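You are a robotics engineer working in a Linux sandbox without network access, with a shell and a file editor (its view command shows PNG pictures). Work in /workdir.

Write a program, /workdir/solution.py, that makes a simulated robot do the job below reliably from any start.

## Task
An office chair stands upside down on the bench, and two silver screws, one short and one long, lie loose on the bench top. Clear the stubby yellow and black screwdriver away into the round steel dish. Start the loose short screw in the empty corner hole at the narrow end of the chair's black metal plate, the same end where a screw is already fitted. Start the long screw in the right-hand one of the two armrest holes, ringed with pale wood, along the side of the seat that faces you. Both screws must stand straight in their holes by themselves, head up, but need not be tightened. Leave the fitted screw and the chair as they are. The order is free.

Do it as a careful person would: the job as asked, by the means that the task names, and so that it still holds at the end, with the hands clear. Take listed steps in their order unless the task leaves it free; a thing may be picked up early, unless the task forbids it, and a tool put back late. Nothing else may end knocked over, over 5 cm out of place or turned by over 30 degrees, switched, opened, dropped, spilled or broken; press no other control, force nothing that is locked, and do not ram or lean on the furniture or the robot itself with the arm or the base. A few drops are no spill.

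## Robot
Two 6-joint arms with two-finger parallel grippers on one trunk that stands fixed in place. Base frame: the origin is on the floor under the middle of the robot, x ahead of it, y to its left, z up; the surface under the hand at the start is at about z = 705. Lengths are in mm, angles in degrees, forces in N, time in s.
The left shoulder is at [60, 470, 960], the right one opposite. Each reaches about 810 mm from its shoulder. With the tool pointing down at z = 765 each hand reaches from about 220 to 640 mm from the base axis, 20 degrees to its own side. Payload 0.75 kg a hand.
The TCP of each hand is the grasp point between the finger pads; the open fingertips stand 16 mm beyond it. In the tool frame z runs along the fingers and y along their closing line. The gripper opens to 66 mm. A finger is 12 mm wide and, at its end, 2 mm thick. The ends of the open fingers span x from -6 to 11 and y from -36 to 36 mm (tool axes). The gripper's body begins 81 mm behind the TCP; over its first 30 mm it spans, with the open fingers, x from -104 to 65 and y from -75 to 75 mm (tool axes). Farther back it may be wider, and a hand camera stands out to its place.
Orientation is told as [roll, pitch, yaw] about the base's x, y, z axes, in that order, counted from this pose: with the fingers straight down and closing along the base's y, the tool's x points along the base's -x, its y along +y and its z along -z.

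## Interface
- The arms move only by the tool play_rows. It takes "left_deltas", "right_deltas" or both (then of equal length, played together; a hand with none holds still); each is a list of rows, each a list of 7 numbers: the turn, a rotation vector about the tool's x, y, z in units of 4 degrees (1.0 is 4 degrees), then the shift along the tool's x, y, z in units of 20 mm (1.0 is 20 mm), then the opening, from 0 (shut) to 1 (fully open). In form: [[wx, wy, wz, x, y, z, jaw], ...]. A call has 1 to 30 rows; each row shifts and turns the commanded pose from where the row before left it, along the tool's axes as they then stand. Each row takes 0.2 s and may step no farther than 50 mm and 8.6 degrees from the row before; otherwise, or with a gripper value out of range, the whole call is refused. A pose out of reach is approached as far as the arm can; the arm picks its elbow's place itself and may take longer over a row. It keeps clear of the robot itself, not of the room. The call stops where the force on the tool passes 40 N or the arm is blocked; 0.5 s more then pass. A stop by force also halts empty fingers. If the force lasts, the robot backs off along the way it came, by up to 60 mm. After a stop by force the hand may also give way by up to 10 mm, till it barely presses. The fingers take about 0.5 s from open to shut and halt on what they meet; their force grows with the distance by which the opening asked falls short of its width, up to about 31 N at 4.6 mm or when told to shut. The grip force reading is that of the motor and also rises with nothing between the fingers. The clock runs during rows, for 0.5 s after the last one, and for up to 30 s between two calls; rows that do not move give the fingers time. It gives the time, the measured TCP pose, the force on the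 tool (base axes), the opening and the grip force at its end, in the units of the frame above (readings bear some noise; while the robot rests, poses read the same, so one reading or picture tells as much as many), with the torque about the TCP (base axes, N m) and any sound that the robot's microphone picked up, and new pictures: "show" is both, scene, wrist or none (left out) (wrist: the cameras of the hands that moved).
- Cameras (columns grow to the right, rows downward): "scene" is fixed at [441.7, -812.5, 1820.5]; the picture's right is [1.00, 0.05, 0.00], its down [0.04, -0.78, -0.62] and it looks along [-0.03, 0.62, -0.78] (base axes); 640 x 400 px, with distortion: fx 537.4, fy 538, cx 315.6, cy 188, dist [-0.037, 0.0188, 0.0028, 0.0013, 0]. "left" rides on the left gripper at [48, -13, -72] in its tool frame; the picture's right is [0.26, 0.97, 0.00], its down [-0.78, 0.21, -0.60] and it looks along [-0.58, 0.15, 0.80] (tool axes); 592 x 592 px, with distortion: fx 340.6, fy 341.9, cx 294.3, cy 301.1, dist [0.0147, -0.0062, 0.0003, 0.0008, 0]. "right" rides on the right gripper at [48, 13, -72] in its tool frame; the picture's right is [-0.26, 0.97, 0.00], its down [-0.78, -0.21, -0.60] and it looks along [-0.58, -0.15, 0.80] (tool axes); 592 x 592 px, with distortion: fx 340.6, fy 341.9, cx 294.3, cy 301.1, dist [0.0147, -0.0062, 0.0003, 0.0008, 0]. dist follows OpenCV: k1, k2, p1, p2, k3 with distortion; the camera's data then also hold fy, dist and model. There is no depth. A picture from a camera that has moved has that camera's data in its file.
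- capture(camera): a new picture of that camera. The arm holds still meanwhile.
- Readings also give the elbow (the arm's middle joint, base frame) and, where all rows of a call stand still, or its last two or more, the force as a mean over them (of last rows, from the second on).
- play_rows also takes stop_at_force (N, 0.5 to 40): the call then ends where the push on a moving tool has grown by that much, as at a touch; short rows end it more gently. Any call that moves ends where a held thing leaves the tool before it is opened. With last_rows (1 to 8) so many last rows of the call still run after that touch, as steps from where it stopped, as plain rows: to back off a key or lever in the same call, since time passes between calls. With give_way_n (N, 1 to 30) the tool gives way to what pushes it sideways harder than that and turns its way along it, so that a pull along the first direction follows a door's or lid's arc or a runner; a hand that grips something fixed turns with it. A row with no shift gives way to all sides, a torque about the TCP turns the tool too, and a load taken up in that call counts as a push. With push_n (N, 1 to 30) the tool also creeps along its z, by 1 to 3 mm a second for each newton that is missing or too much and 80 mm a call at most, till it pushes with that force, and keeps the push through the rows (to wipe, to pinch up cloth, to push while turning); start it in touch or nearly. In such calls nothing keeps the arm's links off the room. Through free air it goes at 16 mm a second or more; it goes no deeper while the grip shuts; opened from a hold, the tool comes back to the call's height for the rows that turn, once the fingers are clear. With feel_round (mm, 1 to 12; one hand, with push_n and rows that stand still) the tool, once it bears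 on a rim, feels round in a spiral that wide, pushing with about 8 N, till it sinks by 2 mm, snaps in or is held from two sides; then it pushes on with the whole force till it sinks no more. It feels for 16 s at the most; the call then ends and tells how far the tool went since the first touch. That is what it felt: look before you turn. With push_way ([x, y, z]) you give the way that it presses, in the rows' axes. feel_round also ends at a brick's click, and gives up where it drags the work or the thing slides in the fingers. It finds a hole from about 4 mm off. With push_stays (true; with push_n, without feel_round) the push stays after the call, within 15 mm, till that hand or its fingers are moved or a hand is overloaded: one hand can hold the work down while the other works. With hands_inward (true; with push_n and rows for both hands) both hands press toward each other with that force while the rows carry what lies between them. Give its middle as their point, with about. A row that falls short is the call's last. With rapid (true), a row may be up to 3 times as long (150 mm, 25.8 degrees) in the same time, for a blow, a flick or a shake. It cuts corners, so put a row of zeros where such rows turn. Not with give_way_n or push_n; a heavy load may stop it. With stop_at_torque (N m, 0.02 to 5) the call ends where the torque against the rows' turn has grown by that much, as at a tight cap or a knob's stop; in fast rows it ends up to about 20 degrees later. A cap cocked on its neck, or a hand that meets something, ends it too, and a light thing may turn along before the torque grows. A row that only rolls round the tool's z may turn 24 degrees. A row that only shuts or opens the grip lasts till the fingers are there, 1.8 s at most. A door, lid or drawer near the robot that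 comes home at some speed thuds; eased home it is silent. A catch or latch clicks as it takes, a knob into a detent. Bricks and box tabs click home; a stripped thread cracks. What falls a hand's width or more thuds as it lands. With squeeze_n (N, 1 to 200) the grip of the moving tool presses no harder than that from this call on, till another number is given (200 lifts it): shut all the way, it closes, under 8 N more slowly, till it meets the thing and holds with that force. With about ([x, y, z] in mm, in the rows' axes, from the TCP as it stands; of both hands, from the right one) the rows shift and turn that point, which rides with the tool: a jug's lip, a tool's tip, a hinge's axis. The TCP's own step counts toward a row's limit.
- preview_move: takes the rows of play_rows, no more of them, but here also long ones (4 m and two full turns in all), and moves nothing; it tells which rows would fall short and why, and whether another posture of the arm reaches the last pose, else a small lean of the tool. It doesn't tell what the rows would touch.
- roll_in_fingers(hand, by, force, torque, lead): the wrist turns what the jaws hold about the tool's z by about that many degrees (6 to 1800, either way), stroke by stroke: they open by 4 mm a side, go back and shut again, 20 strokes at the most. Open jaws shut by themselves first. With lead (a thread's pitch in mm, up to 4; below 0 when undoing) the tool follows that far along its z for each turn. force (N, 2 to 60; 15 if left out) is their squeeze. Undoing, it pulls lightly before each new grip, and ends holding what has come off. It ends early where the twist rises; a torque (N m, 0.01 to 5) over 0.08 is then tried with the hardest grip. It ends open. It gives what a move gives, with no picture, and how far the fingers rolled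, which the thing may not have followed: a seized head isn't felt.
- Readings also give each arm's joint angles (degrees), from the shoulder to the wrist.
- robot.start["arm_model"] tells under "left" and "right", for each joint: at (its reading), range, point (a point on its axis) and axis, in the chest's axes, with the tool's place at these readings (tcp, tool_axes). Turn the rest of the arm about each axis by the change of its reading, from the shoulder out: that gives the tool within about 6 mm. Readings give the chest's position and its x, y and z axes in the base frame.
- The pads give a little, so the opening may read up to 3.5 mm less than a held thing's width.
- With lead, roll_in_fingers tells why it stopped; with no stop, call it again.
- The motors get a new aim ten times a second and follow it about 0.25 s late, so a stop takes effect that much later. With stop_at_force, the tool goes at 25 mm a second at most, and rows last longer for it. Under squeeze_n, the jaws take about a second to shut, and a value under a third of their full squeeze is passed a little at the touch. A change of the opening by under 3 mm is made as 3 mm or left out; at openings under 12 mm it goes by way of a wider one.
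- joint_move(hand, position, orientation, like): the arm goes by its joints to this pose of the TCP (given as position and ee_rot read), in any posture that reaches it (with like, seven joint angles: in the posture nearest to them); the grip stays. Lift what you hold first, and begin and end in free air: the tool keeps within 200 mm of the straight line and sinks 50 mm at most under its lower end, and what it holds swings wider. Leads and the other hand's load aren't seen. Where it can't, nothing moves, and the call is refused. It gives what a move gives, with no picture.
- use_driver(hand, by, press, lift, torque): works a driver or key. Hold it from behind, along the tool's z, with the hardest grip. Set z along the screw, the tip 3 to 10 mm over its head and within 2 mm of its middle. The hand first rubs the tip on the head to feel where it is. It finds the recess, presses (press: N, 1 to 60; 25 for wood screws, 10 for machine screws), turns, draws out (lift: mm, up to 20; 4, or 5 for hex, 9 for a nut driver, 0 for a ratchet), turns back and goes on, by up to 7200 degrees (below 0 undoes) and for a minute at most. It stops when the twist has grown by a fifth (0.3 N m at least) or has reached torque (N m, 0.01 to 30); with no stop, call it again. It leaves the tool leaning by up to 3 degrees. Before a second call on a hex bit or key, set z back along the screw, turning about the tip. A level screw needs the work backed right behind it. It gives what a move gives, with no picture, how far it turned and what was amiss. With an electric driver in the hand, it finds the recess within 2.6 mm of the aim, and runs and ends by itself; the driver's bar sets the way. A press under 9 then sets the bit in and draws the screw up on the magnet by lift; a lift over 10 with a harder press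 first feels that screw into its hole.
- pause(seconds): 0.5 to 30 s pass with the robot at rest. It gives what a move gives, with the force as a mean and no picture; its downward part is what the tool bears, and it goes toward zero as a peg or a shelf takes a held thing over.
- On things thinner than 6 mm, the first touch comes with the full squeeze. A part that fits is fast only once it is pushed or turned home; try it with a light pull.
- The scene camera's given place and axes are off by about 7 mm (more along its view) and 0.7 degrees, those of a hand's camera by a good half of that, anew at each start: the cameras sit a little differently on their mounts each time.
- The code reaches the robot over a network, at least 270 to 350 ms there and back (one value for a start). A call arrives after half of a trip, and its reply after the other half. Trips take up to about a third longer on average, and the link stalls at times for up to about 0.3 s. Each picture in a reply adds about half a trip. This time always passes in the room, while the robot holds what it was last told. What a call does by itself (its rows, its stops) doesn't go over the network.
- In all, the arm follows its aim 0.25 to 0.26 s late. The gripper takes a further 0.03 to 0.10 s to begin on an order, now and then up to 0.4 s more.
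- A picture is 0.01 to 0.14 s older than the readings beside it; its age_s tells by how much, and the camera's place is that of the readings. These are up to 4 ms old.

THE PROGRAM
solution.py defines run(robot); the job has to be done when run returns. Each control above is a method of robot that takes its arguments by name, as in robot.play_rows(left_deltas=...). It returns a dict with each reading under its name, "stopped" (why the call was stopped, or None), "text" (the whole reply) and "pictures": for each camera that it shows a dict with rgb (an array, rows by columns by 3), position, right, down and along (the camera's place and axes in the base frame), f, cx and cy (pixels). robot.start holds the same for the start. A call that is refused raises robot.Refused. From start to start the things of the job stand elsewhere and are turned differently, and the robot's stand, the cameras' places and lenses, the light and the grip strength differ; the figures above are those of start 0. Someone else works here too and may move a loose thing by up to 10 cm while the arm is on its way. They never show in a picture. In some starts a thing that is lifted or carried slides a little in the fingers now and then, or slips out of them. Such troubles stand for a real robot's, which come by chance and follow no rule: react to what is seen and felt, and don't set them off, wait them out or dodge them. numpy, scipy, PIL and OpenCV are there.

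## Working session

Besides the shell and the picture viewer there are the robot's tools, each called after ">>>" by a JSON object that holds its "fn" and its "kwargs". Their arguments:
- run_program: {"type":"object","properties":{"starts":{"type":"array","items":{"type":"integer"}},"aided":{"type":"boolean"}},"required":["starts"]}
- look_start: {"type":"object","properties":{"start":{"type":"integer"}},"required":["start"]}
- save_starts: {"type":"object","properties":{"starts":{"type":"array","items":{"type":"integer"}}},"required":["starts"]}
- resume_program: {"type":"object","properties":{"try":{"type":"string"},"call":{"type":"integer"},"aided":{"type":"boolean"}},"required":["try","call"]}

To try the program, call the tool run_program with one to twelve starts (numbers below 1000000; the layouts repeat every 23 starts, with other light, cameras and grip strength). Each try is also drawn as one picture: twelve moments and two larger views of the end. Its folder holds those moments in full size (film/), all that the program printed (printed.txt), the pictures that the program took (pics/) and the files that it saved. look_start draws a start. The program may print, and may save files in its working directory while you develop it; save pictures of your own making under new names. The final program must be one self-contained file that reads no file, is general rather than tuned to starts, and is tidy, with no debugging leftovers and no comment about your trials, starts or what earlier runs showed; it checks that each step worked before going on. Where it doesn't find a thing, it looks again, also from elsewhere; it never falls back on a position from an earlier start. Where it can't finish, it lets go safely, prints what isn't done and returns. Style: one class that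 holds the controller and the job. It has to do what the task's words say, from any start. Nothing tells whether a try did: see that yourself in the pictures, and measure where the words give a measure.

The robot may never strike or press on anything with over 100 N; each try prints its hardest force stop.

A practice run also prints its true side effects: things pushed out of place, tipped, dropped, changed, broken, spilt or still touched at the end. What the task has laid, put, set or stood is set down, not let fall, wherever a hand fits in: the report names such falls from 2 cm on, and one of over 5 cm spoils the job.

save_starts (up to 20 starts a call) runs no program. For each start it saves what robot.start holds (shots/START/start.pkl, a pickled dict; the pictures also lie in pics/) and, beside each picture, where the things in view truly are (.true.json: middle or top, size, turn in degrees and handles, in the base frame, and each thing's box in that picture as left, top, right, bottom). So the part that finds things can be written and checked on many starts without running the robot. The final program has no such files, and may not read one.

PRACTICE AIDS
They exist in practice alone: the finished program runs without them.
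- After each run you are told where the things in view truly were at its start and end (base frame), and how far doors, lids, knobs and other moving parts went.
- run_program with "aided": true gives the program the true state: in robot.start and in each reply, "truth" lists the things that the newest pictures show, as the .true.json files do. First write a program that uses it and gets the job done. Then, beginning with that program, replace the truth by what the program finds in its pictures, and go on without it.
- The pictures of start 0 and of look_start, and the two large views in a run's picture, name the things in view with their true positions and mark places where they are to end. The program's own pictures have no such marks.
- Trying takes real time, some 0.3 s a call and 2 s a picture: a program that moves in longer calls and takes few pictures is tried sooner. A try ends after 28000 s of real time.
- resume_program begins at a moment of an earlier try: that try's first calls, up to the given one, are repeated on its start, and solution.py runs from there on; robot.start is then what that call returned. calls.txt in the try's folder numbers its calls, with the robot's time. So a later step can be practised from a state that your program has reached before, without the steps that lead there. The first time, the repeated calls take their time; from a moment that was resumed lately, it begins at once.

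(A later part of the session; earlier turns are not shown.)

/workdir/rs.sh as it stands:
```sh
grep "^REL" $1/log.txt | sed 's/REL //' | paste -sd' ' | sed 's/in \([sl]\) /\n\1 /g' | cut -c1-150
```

>>> {"fn": "run_program", "kwargs": {"starts": [92,93,94,96,97,101,103,105,106,95], "aided": true}}

```text
start 92: the program ran to its end; ended at 2639 s after 1642 calls; force stops 0; side effects: none; picture: runs/064_start92/film.png
truly, at the start (base frame, mm): stubby screwdriver middle [515.0, -56.0, 801.0], turned -17.0 degrees; screw dish middle [298.0, -227.0, 718.0], turned 56.0 degrees; short screw middle [364.0, 169.0, 710.0], turned 0.0 degrees; near left plate hole top [641.0, 80.0, 780.0], turned -102.0 degrees; long screw middle [335.0, 86.0, 710.0], turned -90.0 degrees; near right armrest hole top [510.0, -65.0, 780.0], turned -102.0 degrees; castor socket middle [567.0, -296.0, 1135.0], turned to 0.0 degrees (shut 0.0, open 360.0); gas lift middle [700.0, -27.0, 1061.0], slid to -0.0 (shut -100.0, open 0.0); tension knob middle [700.0, -101.0, 852.0], turned to 360.0 degrees (shut 0.0, open 1440.0); five-star base middle [700.0, -27.0, 1120.0], turned to -0.0 degrees (shut 0.0, open 360.0); tilt housing middle [700.0, -34.0, 840.0], turned to -0.0 degrees (shut 0.0, open 12.0); tilt mechanism middle [700.0, -21.0, 803.0], turned -90.0 degrees
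truly, at the end (base frame, mm): stubby screwdriver middle [288.0, -231.0, 726.0], turned 135.0 degrees; screw dish middle [298.0, -227.0, 718.0], turned 56.0 degrees; short screw middle [640.0, 81.0, 793.0], turned 114.0 degrees; near left plate hole top [641.0, 80.0, 780.0], turned -102.0 degrees; long screw middle [509.0, -66.0, 797.0], turned -125.0 degrees; near right armrest hole top [510.0, -65.0, 780.0], turned -102.0 degrees; castor middle [399.0, -2.0, 1166.0], turned -102.0 degrees
truly, parts that move: castor socket turns from 0 (shut) to 360 (open) degrees: 0 at the start, 0 to 0 on the way, 0 at the end; gas lift slides from -100 (shut) to 0 (open) mm: -0 at the start, -0.4 to -0 on the way, -0.4 at the end; tension knob turns from 0 (shut) to 1440 (open) degrees: 360 at the start, 360 to 360 on the way, 360 at the end; five-star base turns from 0 (shut) to 360 (open) degrees: -0 at the start, -0 to -0 on the way, -0 at the end; tilt housing turns from 0 (shut) to 12 (open) degrees: -0 at the start, -0 to -0 on the way, -0 at the end; height lever turns from 0 (shut) to 12 (open) degrees: -0 at the start, -0 to -0 on the way, -0 at the end
3019 s

start 93: the program ran to its end; ended at 2320 s after 1370 calls; force stops 0; side effects: none; picture: runs/064_start93/film.png
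truly, at the start (base frame, mm): stubby screwdriver middle [465.0, -56.0, 801.0], turned -17.0 degrees; screw dish middle [264.0, -156.0, 718.0], turned -110.0 degrees; short screw middle [314.0, 169.0, 710.0], turned 0.0 degrees; near left plate hole top [591.0, 80.0, 780.0], turned -102.0 degrees; long screw middle [285.0, 86.0, 710.0], turned -90.0 degrees; near right armrest hole top [460.0, -65.0, 780.0], turned -102.0 degrees; castor socket middle [517.0, -296.0, 1135.0], turned to 0.0 degrees (shut 0.0, open 360.0); castor middle [349.0, -2.0, 1167.0], turned -102.0 degrees; tension knob middle [650.0, -101.0, 852.0], turned to 360.0 degrees (shut 0.0, open 1440.0); gas lift middle [650.0, -27.0, 1061.0], slid to -0.0 (shut -100.0, open 0.0); tilt housing middle [650.0, -34.0, 840.0], turned to -0.0 degrees (shut 0.0, open 12.0); five-star base middle [650.0, -27.0, 1120.0], turned to -0.0 degrees (shut 0.0, open 360.0); tilt mechanism middle [650.0, -21.0, 803.0], turned -90.0 degrees; chair seat middle [668.0, -13.0, 745.0], turned -102.0 degrees; red screwdriver middle [644.0, 143.0, 800.0], turned 174.0 degrees; height lever middle [747.0, -2.0, 845.0], turned to -0.0 degrees (shut 0.0, open 12.0)
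truly, at the end (base frame, mm): stubby screwdriver middle [270.0, -174.0, 726.0], turned -46.0 degrees; screw dish middle [264.0, -156.0, 718.0], turned -110.0 degrees; short screw middle [590.0, 80.0, 793.0], turned -138.0 degrees; near left plate hole top [591.0, 80.0, 780.0], turned -102.0 degrees; long screw middle [459.0, -64.0, 797.0], turned 135.0 degrees; near right armrest hole top [460.0, -65.0, 780.0], turned -102.0 degrees; castor middle [349.0, -2.0, 1167.0], turned -102.0 degrees; castor socket middle [518.0, -296.0, 1135.0], turned to 0.0 degrees (shut 0.0, open 360.0)
truly, parts that move: castor socket turns from 0 (shut) to 360 (open) degrees: 0 at the start, 0 to 0 on the way, 0 at the end; tension knob turns from 0 (shut) to 1440 (open) degrees: 360 at the start, 360 to 360 on the way, 360 at the end; gas lift slides from -100 (shut) to 0 (open) mm: -0 at the start, -0.3 to -0 on the way, -0.3 at the end; tilt housing turns from 0 (shut) to 12 (open) degrees: -0 at the start, -0 to -0 on the way, -0 at the end; five-star base turns from 0 (shut) to 360 (open) degrees: -0 at the start, -0 to -0 on the way, -0 at the end; height lever turns from 0 (shut) to 12 (open) degrees: -0 at the start, -0 to -0 on the way, -0 at the end
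2549 s

start 94: the program ran to its end; ended at 2367 s after 1506 calls; force stops 0; side effects: none; picture: runs/064_start94/film.png
truly, at the start (base frame, mm): stubby screwdriver middle [465.0, -106.0, 801.0], turned -17.0 degrees; screw dish middle [247.0, -211.0, 718.0], turned 26.0 degrees; short screw middle [314.0, 119.0, 710.0], turned 0.0 degrees; near left plate hole top [591.0, 30.0, 780.0], turned -102.0 degrees; long screw middle [285.0, 36.0, 710.0], turned -90.0 degrees; near right armrest hole top [460.0, -115.0, 780.0], turned -102.0 degrees; castor middle [349.0, -52.0, 1167.0], turned -102.0 degrees; castor socket middle [517.0, -346.0, 1135.0], turned to 0.0 degrees (shut 0.0, open 360.0); castor middle [595.0, 201.0, 1167.0], turned -102.0 degrees; five-star base middle [650.0, -77.0, 1120.0], turned to -0.0 degrees (shut 0.0, open 360.0); gas lift middle [650.0, -77.0, 1061.0], slid to -0.0 (shut -100.0, open 0.0)
truly, at the end (base frame, mm): stubby screwdriver middle [239.0, -214.0, 726.0], turned -60.0 degrees; screw dish middle [247.0, -211.0, 718.0], turned 26.0 degrees; short screw middle [591.0, 31.0, 793.0], turned 147.0 degrees; near left plate hole top [591.0, 30.0, 780.0], turned -102.0 degrees; long screw middle [460.0, -116.0, 797.0], turned -127.0 degrees; near right armrest hole top [460.0, -115.0, 780.0], turned -102.0 degrees; castor middle [349.0, -52.0, 1166.0], turned -102.0 degrees; castor socket middle [517.0, -346.0, 1135.0], turned to 0.0 degrees (shut 0.0, open 360.0)
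truly, parts that move: castor socket turns from 0 (shut) to 360 (open) degrees: 0 at the start, 0 to 0 on the way, 0 at the end; five-star base turns from 0 (shut) to 360 (open) degrees: -0 at the start, -0 to -0 on the way, -0 at the end; gas lift slides from -100 (shut) to 0 (open) mm: -0 at the start, -0.5 to -0 on the way, -0.5 at the end; tilt housing turns from 0 (shut) to 12 (open) degrees: -0 at the start, -0 to -0 on the way, -0 at the end; tension knob turns from 0 (shut) to 1440 (open) degrees: 360 at the start, 360 to 360 on the way, 360 at the end; height lever turns from 0 (shut) to 12 (open) degrees: -0 at the start, -0 to -0 on the way, -0 at the end
2771 s

start 96: the program ran to its end; ended at 1516 s after 904 calls; force stops 0; side effects: none; picture: runs/064_start96/film.png
truly, at the start (base frame, mm): stubby screwdriver middle [515.0, 44.0, 801.0], turned -17.0 degrees; screw dish middle [303.0, -51.0, 718.0], turned -79.0 degrees; short screw middle [364.0, 269.0, 710.0], turned 0.0 degrees; near left plate hole top [641.0, 180.0, 780.0], turned -102.0 degrees; long screw middle [335.0, 186.0, 710.0], turned -90.0 degrees; near right armrest hole top [510.0, 35.0, 780.0], turned -102.0 degrees; castor middle [399.0, 98.0, 1167.0], turned -102.0 degrees; rubber mallet middle [535.0, -520.0, 734.0], turned -88.0 degrees; spray bottle trigger middle [654.0, -656.0, 930.0], turned to -0.0 degrees (shut 0.0, open 20.0); castor middle [645.0, 351.0, 1167.0], turned -102.0 degrees; spray bottle middle [690.0, -650.0, 840.0], turned 10.0 degrees; sticky roll middle [639.0, -522.0, 731.0], turned to 0.0 degrees (shut 0.0, open 360.0); gas lift middle [700.0, 73.0, 1061.0], slid to -0.0 (shut -100.0, open 0.0); five-star base middle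 [700.0, 73.0, 1120.0], turned to -0.0 degrees (shut 0.0, open 360.0); lint roller middle [635.0, -471.0, 731.0], turned -86.0 degrees; red screwdriver middle [694.0, 243.0, 800.0], turned 174.0 degrees
truly, at the end (base frame, mm): stubby screwdriver middle [305.0, -53.0, 725.0], turned -13.0 degrees; screw dish middle [303.0, -51.0, 718.0], turned -79.0 degrees; short screw middle [640.0, 179.0, 793.0], turned 111.0 degrees; near left plate hole top [641.0, 180.0, 780.0], turned -102.0 degrees; long screw middle [508.0, 35.0, 797.0], turned 147.0 degrees; near right armrest hole top [510.0, 35.0, 780.0], turned -102.0 degrees; castor middle [399.0, 98.0, 1167.0], turned -102.0 degrees
truly, parts that move: spray bottle trigger turns from 0 (shut) to 20 (open) degrees: -0 at the start, -0 to -0 on the way, -0 at the end; sticky roll turns from 0 (shut) to 360 (open) degrees: 0 at the start, 0 to 0 on the way, 0 at the end; gas lift slides from -100 (shut) to 0 (open) mm: -0 at the start, -0.2 to -0 on the way, -0.2 at the end; five-star base turns from 0 (shut) to 360 (open) degrees: -0 at the start, -0 to -0 on the way, -0 at the end; castor socket turns from 0 (shut) to 360 (open) degrees: 0 at the start, 0 to 0 on the way, 0 at the end; tension knob turns from 0 (shut) to 1440 (open) degrees: 360 at the start, 360 to 360 on the way, 360 at the end; tilt housing turns from 0 (shut) to 12 (open) degrees: -0 at the start, -0 to -0 on the way, -0 at the end; height lever turns from 0 (shut) to 12 (open) degrees: -0 at the start, -0 to -0 on the way, -0 at the end
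1637 s

start 97: the program ran to its end; ended at 1633 s after 977 calls; force stops 0; side effects: none; picture: runs/064_start97/film.png
truly, at the start (base frame, mm): stubby screwdriver middle [396.0, -191.0, 801.0], turned -62.0 degrees; screw dish middle [223.0, -42.0, 718.0], turned 61.0 degrees; short screw middle [447.0, 74.0, 710.0], turned -45.0 degrees; near left plate hole top [581.0, -184.0, 780.0], turned -147.0 degrees; long screw middle [368.0, 37.0, 710.0], turned -135.0 degrees; near right armrest hole top [385.0, -194.0, 780.0], turned -147.0 degrees; castor middle [352.0, -71.0, 1167.0], turned -147.0 degrees; gas lift middle [547.0, -302.0, 1061.0], slid to -0.0 (shut -100.0, open 0.0); five-star base middle [547.0, -302.0, 1120.0], turned to -0.0 degrees (shut 0.0, open 360.0); tension knob middle [494.0, -354.0, 852.0], turned to 360.0 degrees (shut 0.0, open 1440.0); tilt housing middle [542.0, -307.0, 840.0], turned to -0.0 degrees (shut 0.0, open 12.0); tilt mechanism middle [551.0, -297.0, 803.0], turned -135.0 degrees; chair seat middle [569.0, -305.0, 745.0], turned -147.0 degrees; height lever middle [633.0, -353.0, 845.0], turned to -0.0 degrees (shut 0.0, open 12.0); short screw middle [664.0, -268.0, 779.0], turned -127.0 degrees; red screwdriver middle [663.0, -177.0, 800.0], turned 129.0 degrees
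truly, at the end (base frame, mm): stubby screwdriver middle [211.0, -38.0, 725.0], turned -169.0 degrees; screw dish middle [223.0, -42.0, 718.0], turned 61.0 degrees; short screw middle [580.0, -184.0, 793.0], turned 118.0 degrees; near left plate hole top [581.0, -185.0, 780.0], turned -147.0 degrees; long screw middle [386.0, -196.0, 797.0], turned -177.0 degrees; near right armrest hole top [385.0, -194.0, 780.0], turned -147.0 degrees; castor middle [352.0, -71.0, 1167.0], turned -147.0 degrees; tension knob middle [494.0, -354.0, 852.0], turned to 360.0 degrees (shut 0.0, open 1440.0); gas lift middle [547.0, -302.0, 1061.0], slid to -0.2 (shut -100.0, open 0.0); lint roller middle [116.0, -641.0, 731.0], turned -131.0 degrees; five-star base middle [547.0, -302.0, 1120.0], turned to -0.0 degrees (shut 0.0, open 360.0)
truly, parts that move: gas lift slides from -100 (shut) to 0 (open) mm: -0 at the start, -0.2 to -0 on the way, -0.2 at the end; five-star base turns from 0 (shut) to 360 (open) degrees: -0 at the start, -0 to -0 on the way, -0 at the end; tension knob turns from 0 (shut) to 1440 (open) degrees: 360 at the start, 360 to 360 on the way, 360 at the end; tilt housing turns from 0 (shut) to 12 (open) degrees: -0 at the start, -0 to -0 on the way, -0 at the end; height lever turns from 0 (shut) to 12 (open) degrees: -0 at the start, -0 to -0 on the way, -0 at the end; castor socket turns from 0 (shut) to 360 (open) degrees: -0 at the start, -0 to -0 on the way, 0 at the end
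1813 s

start 101: the program ran to its end; ended at 3096 s after 2010 calls; force stops 1, the hardest at 40 N; side effects: none; picture: runs/064_start101/film.png
truly, at the start (base frame, mm): stubby screwdriver middle [465.0, -156.0, 801.0], turned -17.0 degrees; screw dish middle [249.0, -186.0, 718.0], turned -166.0 degrees; short screw middle [314.0, 69.0, 710.0], turned 0.0 degrees; near left plate hole top [591.0, -20.0, 780.0], turned -102.0 degrees; long screw middle [285.0, -14.0, 710.0], turned -90.0 degrees; near right armrest hole top [460.0, -165.0, 780.0], turned -102.0 degrees; castor middle [349.0, -102.0, 1167.0], turned -102.0 degrees; castor socket middle [517.0, -396.0, 1135.0], turned to 0.0 degrees (shut 0.0, open 360.0); gas lift middle [650.0, -127.0, 1061.0], slid to -0.0 (shut -100.0, open 0.0); five-star base middle [650.0, -127.0, 1120.0], turned to -0.0 degrees (shut 0.0, open 360.0); castor middle [595.0, 151.0, 1167.0], turned -102.0 degrees; tension knob middle [650.0, -201.0, 852.0], turned to 360.0 degrees (shut 0.0, open 1440.0); tilt housing middle [650.0, -134.0, 840.0], turned to -0.0 degrees (shut 0.0, open 12.0); red screwdriver middle [644.0, 43.0, 800.0], turned 174.0 degrees; tilt mechanism middle [650.0, -121.0, 803.0], turned -90.0 degrees; chair seat middle [668.0, -113.0, 745.0], turned -102.0 degrees
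truly, at the end (base frame, mm): stubby screwdriver middle [239.0, -191.0, 726.0], turned -60.0 degrees; screw dish middle [248.0, -187.0, 718.0], turned -166.0 degrees; short screw middle [590.0, -20.0, 793.0], turned 132.0 degrees; near left plate hole top [591.0, -20.0, 780.0], turned -102.0 degrees; long screw middle [461.0, -167.0, 797.0], turned 175.0 degrees; near right armrest hole top [460.0, -165.0, 780.0], turned -102.0 degrees; castor middle [349.0, -102.0, 1166.0], turned -102.0 degrees; castor socket middle [518.0, -397.0, 1134.0], turned to -0.0 degrees (shut 0.0, open 360.0)
truly, parts that move: castor socket turns from 0 (shut) to 360 (open) degrees: 0 at the start, 0 to 0 on the way, -0 at the end; gas lift slides from -100 (shut) to 0 (open) mm: -0 at the start, -0.6 to -0 on the way, -0.6 at the end; five-star base turns from 0 (shut) to 360 (open) degrees: -0 at the start, -0 to -0 on the way, -0 at the end; tension knob turns from 0 (shut) to 1440 (open) degrees: 360 at the start, 360 to 360 on the way, 360 at the end; tilt housing turns from 0 (shut) to 12 (open) degrees: -0 at the start, -0 to -0 on the way, -0 at the end; height lever turns from 0 (shut) to 12 (open) degrees: -0 at the start, -0 to -0 on the way, -0 at the end
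3821 s

start 103: the program ran to its end; ended at 1932 s after 1157 calls; force stops 0; side effects: none; picture: runs/064_start103/film.png
truly, at the start (base frame, mm): stubby screwdriver middle [465.0, -106.0, 801.0], turned -17.0 degrees; screw dish middle [263.0, -283.0, 718.0], turned -68.0 degrees; short screw middle [314.0, 119.0, 710.0], turned 0.0 degrees; near left plate hole top [591.0, 30.0, 780.0], turned -102.0 degrees; long screw middle [285.0, 36.0, 710.0], turned -90.0 degrees; near right armrest hole top [460.0, -115.0, 780.0], turned -102.0 degrees; castor middle [349.0, -52.0, 1167.0], turned -102.0 degrees; castor socket middle [517.0, -346.0, 1135.0], turned to 0.0 degrees (shut 0.0, open 360.0); castor middle [595.0, 201.0, 1167.0], turned -102.0 degrees; tension knob middle [650.0, -151.0, 852.0], turned to 360.0 degrees (shut 0.0, open 1440.0); gas lift middle [650.0, -77.0, 1061.0], slid to -0.0 (shut -100.0, open 0.0); five-star base middle [650.0, -77.0, 1120.0], turned to -0.0 degrees (shut 0.0, open 360.0); tilt housing middle [650.0, -84.0, 840.0], turned to -0.0 degrees (shut 0.0, open 12.0); tilt mechanism middle [650.0, -71.0, 803.0], turned -90.0 degrees; chair seat middle [668.0, -63.0, 745.0], turned -102.0 degrees; red screwdriver middle [644.0, 93.0, 800.0], turned 174.0 degrees
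truly, at the end (base frame, mm): stubby screwdriver middle [265.0, -286.0, 726.0], turned -61.0 degrees; screw dish middle [261.0, -280.0, 718.0], turned -68.0 degrees; short screw middle [590.0, 29.0, 793.0], turned 96.0 degrees; near left plate hole top [591.0, 30.0, 780.0], turned -102.0 degrees; long screw middle [459.0, -114.0, 797.0], turned -126.0 degrees; near right armrest hole top [460.0, -115.0, 780.0], turned -102.0 degrees; castor middle [349.0, -52.0, 1167.0], turned -102.0 degrees; castor socket middle [517.0, -347.0, 1135.0], turned to 0.0 degrees (shut 0.0, open 360.0)
truly, parts that move: castor socket turns from 0 (shut) to 360 (open) degrees: 0 at the start, 0 to 0 on the way, 0 at the end; tension knob turns from 0 (shut) to 1440 (open) degrees: 360 at the start, 360 to 360 on the way, 360 at the end; gas lift slides from -100 (shut) to 0 (open) mm: -0 at the start, -0.3 to -0 on the way, -0.3 at the end; five-star base turns from 0 (shut) to 360 (open) degrees: -0 at the start, -0 to -0 on the way, -0 at the end; tilt housing turns from 0 (shut) to 12 (open) degrees: -0 at the start, -0 to -0 on the way, -0 at the end; height lever turns from 0 (shut) to 12 (open) degrees: -0 at the start, -0 to -0 on the way, -0 at the end
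2152 s

start 105: the program ran to its end; ended at 1326 s after 769 calls; force stops 0; side effects: none; picture: runs/064_start105/film.png
truly, at the start (base frame, mm): stubby screwdriver middle [465.0, -156.0, 801.0], turned -17.0 degrees; screw dish middle [256.0, -169.0, 718.0], turned 76.0 degrees; short screw middle [314.0, 69.0, 710.0], turned 0.0 degrees; near left plate hole top [591.0, -20.0, 780.0], turned -102.0 degrees; long screw middle [285.0, -14.0, 710.0], turned -90.0 degrees; near right armrest hole top [460.0, -165.0, 780.0], turned -102.0 degrees; castor middle [349.0, -102.0, 1167.0], turned -102.0 degrees; castor socket middle [517.0, -396.0, 1135.0], turned to 0.0 degrees (shut 0.0, open 360.0); tension knob middle [650.0, -201.0, 852.0], turned to 360.0 degrees (shut 0.0, open 1440.0); gas lift middle [650.0, -127.0, 1061.0], slid to -0.0 (shut -100.0, open 0.0); tilt housing middle [650.0, -134.0, 840.0], turned to -0.0 degrees (shut 0.0, open 12.0); five-star base middle [650.0, -127.0, 1120.0], turned to -0.0 degrees (shut 0.0, open 360.0); tilt mechanism middle [650.0, -121.0, 803.0], turned -90.0 degrees; chair seat middle [668.0, -113.0, 745.0], turned -102.0 degrees; red screwdriver middle [644.0, 43.0, 800.0], turned 174.0 degrees; height lever middle [747.0, -102.0, 845.0], turned to -0.0 degrees (shut 0.0, open 12.0)
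truly, at the end (base frame, mm): stubby screwdriver middle [248.0, -176.0, 726.0], turned -44.0 degrees; screw dish middle [256.0, -169.0, 718.0], turned 76.0 degrees; short screw middle [590.0, -19.0, 793.0], turned 120.0 degrees; near left plate hole top [591.0, -20.0, 780.0], turned -102.0 degrees; long screw middle [458.0, -164.0, 797.0], turned 172.0 degrees; near right armrest hole top [460.0, -165.0, 780.0], turned -102.0 degrees; castor middle [349.0, -102.0, 1167.0], turned -102.0 degrees; castor socket middle [517.0, -397.0, 1135.0], turned to 0.0 degrees (shut 0.0, open 360.0)
truly, parts that move: castor socket turns from 0 (shut) to 360 (open) degrees: 0 at the start, 0 to 0 on the way, 0 at the end; tension knob turns from 0 (shut) to 1440 (open) degrees: 360 at the start, 360 to 360 on the way, 360 at the end; gas lift slides from -100 (shut) to 0 (open) mm: -0 at the start, -0.1 to -0 on the way, -0.1 at the end; tilt housing turns from 0 (shut) to 12 (open) degrees: -0 at the start, -0 to -0 on the way, -0 at the end; five-star base turns from 0 (shut) to 360 (open) degrees: -0 at the start, -0 to -0 on the way, -0 at the end; height lever turns from 0 (shut) to 12 (open) degrees: -0 at the start, -0 to -0 on the way, -0 at the end
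1412 s

start 106: the program ran to its end; ended at 1529 s after 836 calls; force stops 0; side effects: none; picture: runs/064_start106/film.png
truly, at the start (base frame, mm): stubby screwdriver middle [396.0, -191.0, 801.0], turned -62.0 degrees; screw dish middle [228.0, -37.0, 718.0], turned -73.0 degrees; short screw middle [447.0, 74.0, 710.0], turned -45.0 degrees; near left plate hole top [581.0, -184.0, 780.0], turned -147.0 degrees; long screw middle [368.0, 37.0, 710.0], turned -135.0 degrees; near right armrest hole top [385.0, -194.0, 780.0], turned -147.0 degrees; castor socket middle [263.0, -399.0, 1135.0], turned to 0.0 degrees (shut 0.0, open 360.0); gas lift middle [547.0, -302.0, 1061.0], slid to -0.0 (shut -100.0, open 0.0); five-star base middle [547.0, -302.0, 1120.0], turned to -0.0 degrees (shut 0.0, open 360.0); tension knob middle [494.0, -354.0, 852.0], turned to 360.0 degrees (shut 0.0, open 1440.0); tilt housing middle [542.0, -307.0, 840.0], turned to -0.0 degrees (shut 0.0, open 12.0); tilt mechanism middle [551.0, -297.0, 803.0], turned -135.0 degrees; chair seat middle [569.0, -305.0, 745.0], turned -147.0 degrees; height lever middle [633.0, -353.0, 845.0], turned to -0.0 degrees (shut 0.0, open 12.0); castor middle [704.0, -66.0, 1167.0], turned -147.0 degrees
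truly, at the end (base frame, mm): stubby screwdriver middle [223.0, -46.0, 726.0], turned -61.0 degrees; screw dish middle [228.0, -37.0, 718.0], turned -74.0 degrees; short screw middle [579.0, -184.0, 793.0], turned 116.0 degrees; near left plate hole top [581.0, -184.0, 780.0], turned -147.0 degrees; long screw middle [386.0, -196.0, 797.0], turned -176.0 degrees; near right armrest hole top [385.0, -194.0, 780.0], turned -147.0 degrees; castor socket middle [263.0, -399.0, 1135.0], turned to 0.0 degrees (shut 0.0, open 360.0); castor middle [352.0, -71.0, 1167.0], turned -147.0 degrees; tension knob middle [494.0, -354.0, 852.0], turned to 360.0 degrees (shut 0.0, open 1440.0); gas lift middle [547.0, -302.0, 1061.0], slid to -0.1 (shut -100.0, open 0.0); five-star base middle [547.0, -302.0, 1120.0], turned to -0.0 degrees (shut 0.0, open 360.0)
truly, parts that move: castor socket turns from 0 (shut) to 360 (open) degrees: 0 at the start, 0 to 0 on the way, 0 at the end; gas lift slides from -100 (shut) to 0 (open) mm: -0 at the start, -0.1 to -0 on the way, -0.1 at the end; five-star base turns from 0 (shut) to 360 (open) degrees: -0 at the start, -0 to -0 on the way, -0 at the end; tension knob turns from 0 (shut) to 1440 (open) degrees: 360 at the start, 360 to 360 on the way, 360 at the end; tilt housing turns from 0 (shut) to 12 (open) degrees: -0 at the start, -0 to -0 on the way, -0 at the end; height lever turns from 0 (shut) to 12 (open) degrees: -0 at the start, -0 to -0 on the way, -0 at the end
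1516 s

start 95: the program ran to its end; ended at 1896 s after 805 calls; force stops 0; side effects: none; picture: runs/064_start95/film.png
truly, at the start (base frame, mm): stubby screwdriver middle [515.0, -56.0, 801.0], turned -17.0 degrees; screw dish middle [274.0, -54.0, 718.0], turned -87.0 degrees; short screw middle [364.0, 169.0, 710.0], turned 0.0 degrees; near left plate hole top [641.0, 80.0, 780.0], turned -102.0 degrees; long screw middle [335.0, 86.0, 710.0], turned -90.0 degrees; near right armrest hole top [510.0, -65.0, 780.0], turned -102.0 degrees; castor middle [399.0, -2.0, 1167.0], turned -102.0 degrees; castor socket middle [567.0, -296.0, 1135.0], turned to 0.0 degrees (shut 0.0, open 360.0); castor middle [645.0, 251.0, 1167.0], turned -102.0 degrees; gas lift middle [700.0, -27.0, 1061.0], slid to -0.0 (shut -100.0, open 0.0); five-star base middle [700.0, -27.0, 1120.0], turned to -0.0 degrees (shut 0.0, open 360.0); tension knob middle [700.0, -101.0, 852.0], turned to 360.0 degrees (shut 0.0, open 1440.0); tilt housing middle [700.0, -34.0, 840.0], turned to -0.0 degrees (shut 0.0, open 12.0); tilt mechanism middle [700.0, -21.0, 803.0], turned -90.0 degrees
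truly, at the end (base frame, mm): stubby screwdriver middle [242.0, -76.0, 730.0], turned -50.0 degrees; screw dish middle [268.0, -56.0, 718.0], turned -87.0 degrees; short screw middle [640.0, 80.0, 793.0], turned 109.0 degrees; near left plate hole top [641.0, 80.0, 780.0], turned -102.0 degrees; long screw middle [514.0, -79.0, 789.0], turned -176.0 degrees; near right armrest hole top [510.0, -65.0, 780.0], turned -102.0 degrees; castor middle [399.0, -2.0, 1167.0], turned -102.0 degrees
truly, parts that move: castor socket turns from 0 (shut) to 360 (open) degrees: 0 at the start, 0 to 0 on the way, 0 at the end; gas lift slides from -100 (shut) to 0 (open) mm: -0 at the start, -0.1 to -0 on the way, -0.1 at the end; five-star base turns from 0 (shut) to 360 (open) degrees: -0 at the start, -0 to -0 on the way, -0 at the end; tension knob turns from 0 (shut) to 1440 (open) degrees: 360 at the start, 360 to 360 on the way, 360 at the end; tilt housing turns from 0 (shut) to 12 (open) degrees: -0 at the start, -0 to -0 on the way, -0 at the end; height lever turns from 0 (shut) to 12 (open) degrees: -0 at the start, -0 to -0 on the way, -0 at the end
1962 s
```

```bash
cd /workdir; for r in runs/064_*; do echo "== $r"; sh ov.sh $r; done
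```

```text
== runs/064_start101

[driver @35] pick
[short @119] pick IN(3)@165-242 see10/t10 out IN(2)@282-344 see13/t16 out IN(4)@383-539 see2/t4
[long @569] handy pick pick MISS(5)@705-917 back pick IN(3)@989-1098 see4/t2
[driver @1129]
[short @1133] see15/t18 out !!STOP stopped in row @1149 MISS(10)@1152-1538 back pick IN(6)@1601-1806 see14/t15 out IN(3)@1857-1955 see7/t8
[long @1982] see4/t3
[driver @1990]
[short @1994] see6/t8
[long @2001] see5/t3
The job is done.
== runs/064_start103

[driver @35] pick
[short @107] pick IN(2)@151-226 see18/t18 out IN(8)@278-549 see10/t10 out IN(2)@580-668 see17/t18 out IN(3)@704-804 see7/t5
[long @821] handy pick pick MISS(0)@953-960 back pick IN(2)@1032-1114 see5/t3
[driver @1136]
[short @1140] see7/t5
[long @1147] see5/t3
The job is done.
== runs/064_start105

[driver @35] pick
[short @117] pick IN(3)@164-253 see5/t3
[long @271] handy pick pick IN(2)@385-472 see9/t8 out IN(2)@530-604 see10/t8 out IN(2)@658-722 see7/t8
[driver @749]
[short @753] see3/t3
[long @760] see7/t8
The job is done.
== runs/064_start106

[driver @37] pick
[short @112] handy pick pick MISS(1)@251-323 back handy pick pick IN(2)@490-550 see2/t3
[long @573] handy pick pick IN(2)@676-784 see6/t5
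[driver @815]
[short @819] see3/t3
[long @828] see6/t5
The job is done.
== runs/064_start92

[driver @35] pick
[short @97] pick IN(4)@145-291 see13/t13 out IN(2)@351-424 see8/t11 out MISS(4)@473-619 back pick IN(4)@692-840 see6/t3
[long @859] handy pick pick IN(2)@998-1079 see12/t12 out IN(2)@1121-1193 see15/t14 out IN(6)@1253-1449 see9/t9 out IN(2)@1527-1599 see5/t4
[driver @1617]
[short @1624] see6/t4
[long @1633] see5/t4
The job is done.
== runs/064_start93

[driver @35] pick
[short @112] pick IN(6)@154-356 see14/t13 out !!STOP stopped in row @415 MISS(0)@415-424 seeNONE/t81[573,80,790] handy pickNONE@466 handy pickNONE@484 handy pick seeNONE/t81[338,182,710] pick IN(2)@619-712 see3/t1
[long @732] handy pick pick IN(3)@838-928 see12/t12 out IN(3)@982-1073 see13/t15 out IN(6)@1144-1324 see7/t6
[driver @1350]
[short @1354] see3/t2
[long @1362] see7/t6
The job is done.
== runs/064_start94

[driver @35] pick
[short @112] pick IN(3)@173-276 see11/t12 out IN(2)@347-411 see10/t11 out IN(11)@468-861 see9/t8 out IN(2)@924-998 see6/t5
[long @1031] handy pick pick MISS(0)@1140-1147 back pick IN(2)@1216-1301 see14/t14 out IN(3)@1356-1450 see3/t2
[driver @1486]
[short @1490] see5/t5
[long @1498] see3/t2
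The job is done.
== runs/064_start95

[driver @35] pick
[short @111] pick IN(2)@157-218 see4/t5
[long @236] handy pick pick IN(3)@357-453 seeNONE/t82[514,-79,789] handy pickNONE@499 FAIL: the long screw was not found
[driver @559] pickNONE@570 pick
[short @643] see6/t5
[long @650] seeNONE/t82[514,-79,789] FAIL: the long screw was not found
[driver @717]
[short @721] see5/t5
[long @728] seeNONE/t82[514,-79,789] handy pickNONE@750 FAIL: the long screw was not found
The long screw is not started: the long screw was not found.
== runs/064_start96

[driver @35] pick
[short @121] pick IN(2)@189-259 see14/t15 out IN(2)@294-370 see5/t6
[long @391] handy pick pick IN(2)@511-586 see15/t16 out IN(6)@646-849 see7/t6
[driver @885]
[short @889] see5/t6
[long @896] see7/t6
The job is done.
== runs/064_start97

[driver @37] pick
[short @103] handy pick pick IN(6)@228-436 see14/t17 out IN(3)@471-572 see10/t14 out IN(2)@623-664 see7/t5
[long @688] handy pick pick IN(4)@792-929 see5/t6
[driver @955]
[short @959] see4/t5
[long @969] see5/t6
The job is done.
```

```bash
cd /workdir; for r in runs/064_*; do echo "$r"; sh rs.sh $r; done 2>&1 | cut -c1-140
```

```text
runs/064_start101

s [1.,1.1,17.3] t2 z794 floor [0.6,0.8,15.7] t2 z793 seen [5.,-8.4] t10 
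s [0.7,0.3,18.3] t11 z795 floor [1.1,0.6,15.] t10 z793 seen [-6.9,-11.3] t16 
s [2.3,1.,17.] t4 z794 floor [1.1,1.2,15.9] t4 z793 seen [-1.41,-1.44] t4 
l [1.5,1.4,29.2] t3 z799 floor [0.1,0.7,27.2] t2 z797 seen [-3.6,2.2] t2 seen [-8.7,-12.6] t18 
s [1.4,-0.1,15.8] t4 z793 floor [0.1,0.9,10.6] t3 z793 seen [-10.6,-8.6] t15 
s [0.8,0.3,18.9] t4 z796 floor [1.7,0.9,16.2] t7 z793 seen [7.3,0.3] t8 seen [-2.9,3.7] t3 seen [5.9,0.3] t8 seen [-3.9,3.3] t3
runs/064_start103

s [0.1,0.1,18.3] t5 z796 floor [0.7,1.,14.7] t11 z792 seen [11.5,13.] t18 
s [0.4,0.6,18.2] t3 z796 floor [0.5,1.1,15.8] t6 z793 seen [1.5,9.9] t10 
s [0.2,0.3,18.5] t11 z796 floor [0.7,1.2,16.4] t15 z794 seen [9.6,13.4] t18 
s [0.3,0.2,17.5] t4 z795 floor [0.4,0.6,15.4] t4 z793 seen [-4.7,5.4] t5 
l [0.8,0.2,28.7] t1 z799 floor [0.8,1.,27.4] t2 z797 seen [-3.3,4.1] t3 seen [-5.1,4.3] t5 seen [-0.6,5.4] t3
runs/064_start105

s [1.4,0.9,17.4] t1 z794 floor [1.9,1.1,16.] t3 z793 seen [3.2,3.4] t3 
l [-0.4,-0.1,28.6] t3 z799 floor [1.6,0.6,24.1] t4 z797 seen [7.4,-4.] t8 
l [-1.4,0.1,28.8] t3 z799 floor [1.6,1.7,24.1] t7 z797 seen [9.5,2.5] t8 
l [-0.5,-0.2,29.6] t4 z800 floor [0.7,1.,26.7] t4 z797 seen [7.1,-2.] t8 seen [2.4,1.4] t3 seen [6.9,-1.9] t8
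runs/064_start106

s [-0.9,0.2,18.2] t2 z795 floor [0.4,1.,15.7] t1 z793 seen [1.4,2.1] t3 
l [0.9,0.5,29.4] t2 z800 floor [1.,2.4,26.9] t5 z797 seen [-0.4,5.8] t5 seen [2.2,2.7] t3 seen [0.4,6.] t5
runs/064_start92

s [-0.2,-0.,18.3] t1 z795 floor [0.8,0.9,16.] t4 z794 seen [11.8,5.8] t13 
s [-0.2,-0.2,18.5] t3 z795 floor [0.6,1.,15.9] t4 z793 seen [-6.7,5.] t11 
s [-0.2,-0.3,17.9] t2 z795 floor [0.7,0.7,15.7] t1 z793 seen [5.8,2.] t3 
l [0.6,0.1,29.6] t2 z800 floor [1.7,1.5,27.2] t3 z797 seen [11.2,3.7] t12 
l [-0.7,-0.5,29.3] t2 z800 floor [1.2,1.5,25.1] t6 z797 seen [5.4,13.7] t14 
l [1.4,0.3,29.7] t5 z800 floor [1.8,1.8,25.6] t7 z797 seen [7.5,5.4] t9 
l [1.5,0.7,27.8] t3 z798 floor [1.,0.9,27.] t3 z797 seen [4.4,1.7] t4 seen [5.9,2.3] t4 seen [4.3,1.9] t4
runs/064_start93

s [-0.,0.5,18.5] t6 z796 floor [1.,0.8,14.9] t11 z793 seen [11.6,8.3] t13 
s [0.1,0.1,18.2] t2 z795 floor [0.1,0.5,15.9] t1 z793 seen [1.8,2.3] t1 
l [1.2,0.2,28.8] t2 z799 floor [1.3,1.5,26.1] t3 z797 seen [11.9,1.6] t12 
l [2.5,0.1,28.7] t3 z799 floor [0.8,1.,27.1] t2 z797 seen [-11.6,5.7] t15 
l [0.4,0.3,29.6] t1 z800 floor [1.,1.4,26.5] t1 z797 seen [6.,3.5] t6 seen [1.6,2.9] t2 seen [6.3,3.4] t6
runs/064_start94

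s [1.1,0.,17.4] t5 z795 floor [1.2,0.1,14.8] t8 z793 seen [10.5,-4.1] t12 
s [1.,-0.5,15.7] t4 z793 floor [0.5,0.7,15.5] t4 z793 seen [8.,6.4] t11 
s [0.9,-0.1,17.] t2 z794 floor [1.1,1.,13.7] t5 z793 seen [8.8,2.5] t8 
s [1.,0.4,18.6] t1 z795 floor [0.7,1.2,16.4] t3 z793 seen [0.9,5.6] t5 
l [0.1,-0.2,29.3] t2 z799 floor [0.8,1.4,27.3] t4 z797 seen [10.4,9.4] t14 
l [0.5,0.3,29.1] t1 z799 floor [1.8,0.3,25.6] t2 z797 seen [2.7,0.9] t2 seen [0.1,4.6] t5 seen [2.9,0.4] t2
runs/064_start95

s [0.2,-0.1,18.2] t2 z795 floor [0.8,0.8,16.2] t2 z793 seen [3.7,2.] t5 
l [0.,-0.2,29.9] t2 z802 floor [1.1,1.4,27.2] t5 z802 seen [5.4,1.3] t5 seen [4.6,1.4] t5
runs/064_start96

s [0.1,0.2,17.9] t3 z795 floor [0.5,0.5,16.1] t6 z793 seen [11.3,8.4] t15 
s [0.6,0.5,18.7] t1 z795 floor [1.1,0.9,16.3] t1 z793 seen [-4.8,1.8] t6 
l [0.5,0.,29.5] t3 z799 floor [0.7,0.9,26.9] t2 z798 seen [14.9,4.6] t16 
l [-0.2,-0.,28.9] t3 z799 floor [1.,0.9,25.5] t2 z797 seen [7.4,1.5] t6 seen [-4.9,1.4] t6 seen [6.9,0.] t6
runs/064_start97

s [-0.5,0.3,18.1] t1 z795 floor [0.1,0.9,15.7] t1 z793 seen [-4.9,-12.8] t17 
s [-0.2,0.4,17.3] t2 z794 floor [0.8,1.1,12.4] t1 z793 seen [-8.5,5.] t14 
s [-0.6,0.2,17.5] t2 z795 floor [0.4,1.3,10.5] t2 z793 seen [6.4,0.7] t5 
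l [0.5,1.,29.6] t1 z800 floor [1.6,1.1,26.9] t3 z797 seen [1.1,4.7] t6 seen [3.8,0.] t5 seen [1.1,4.7] t6
```

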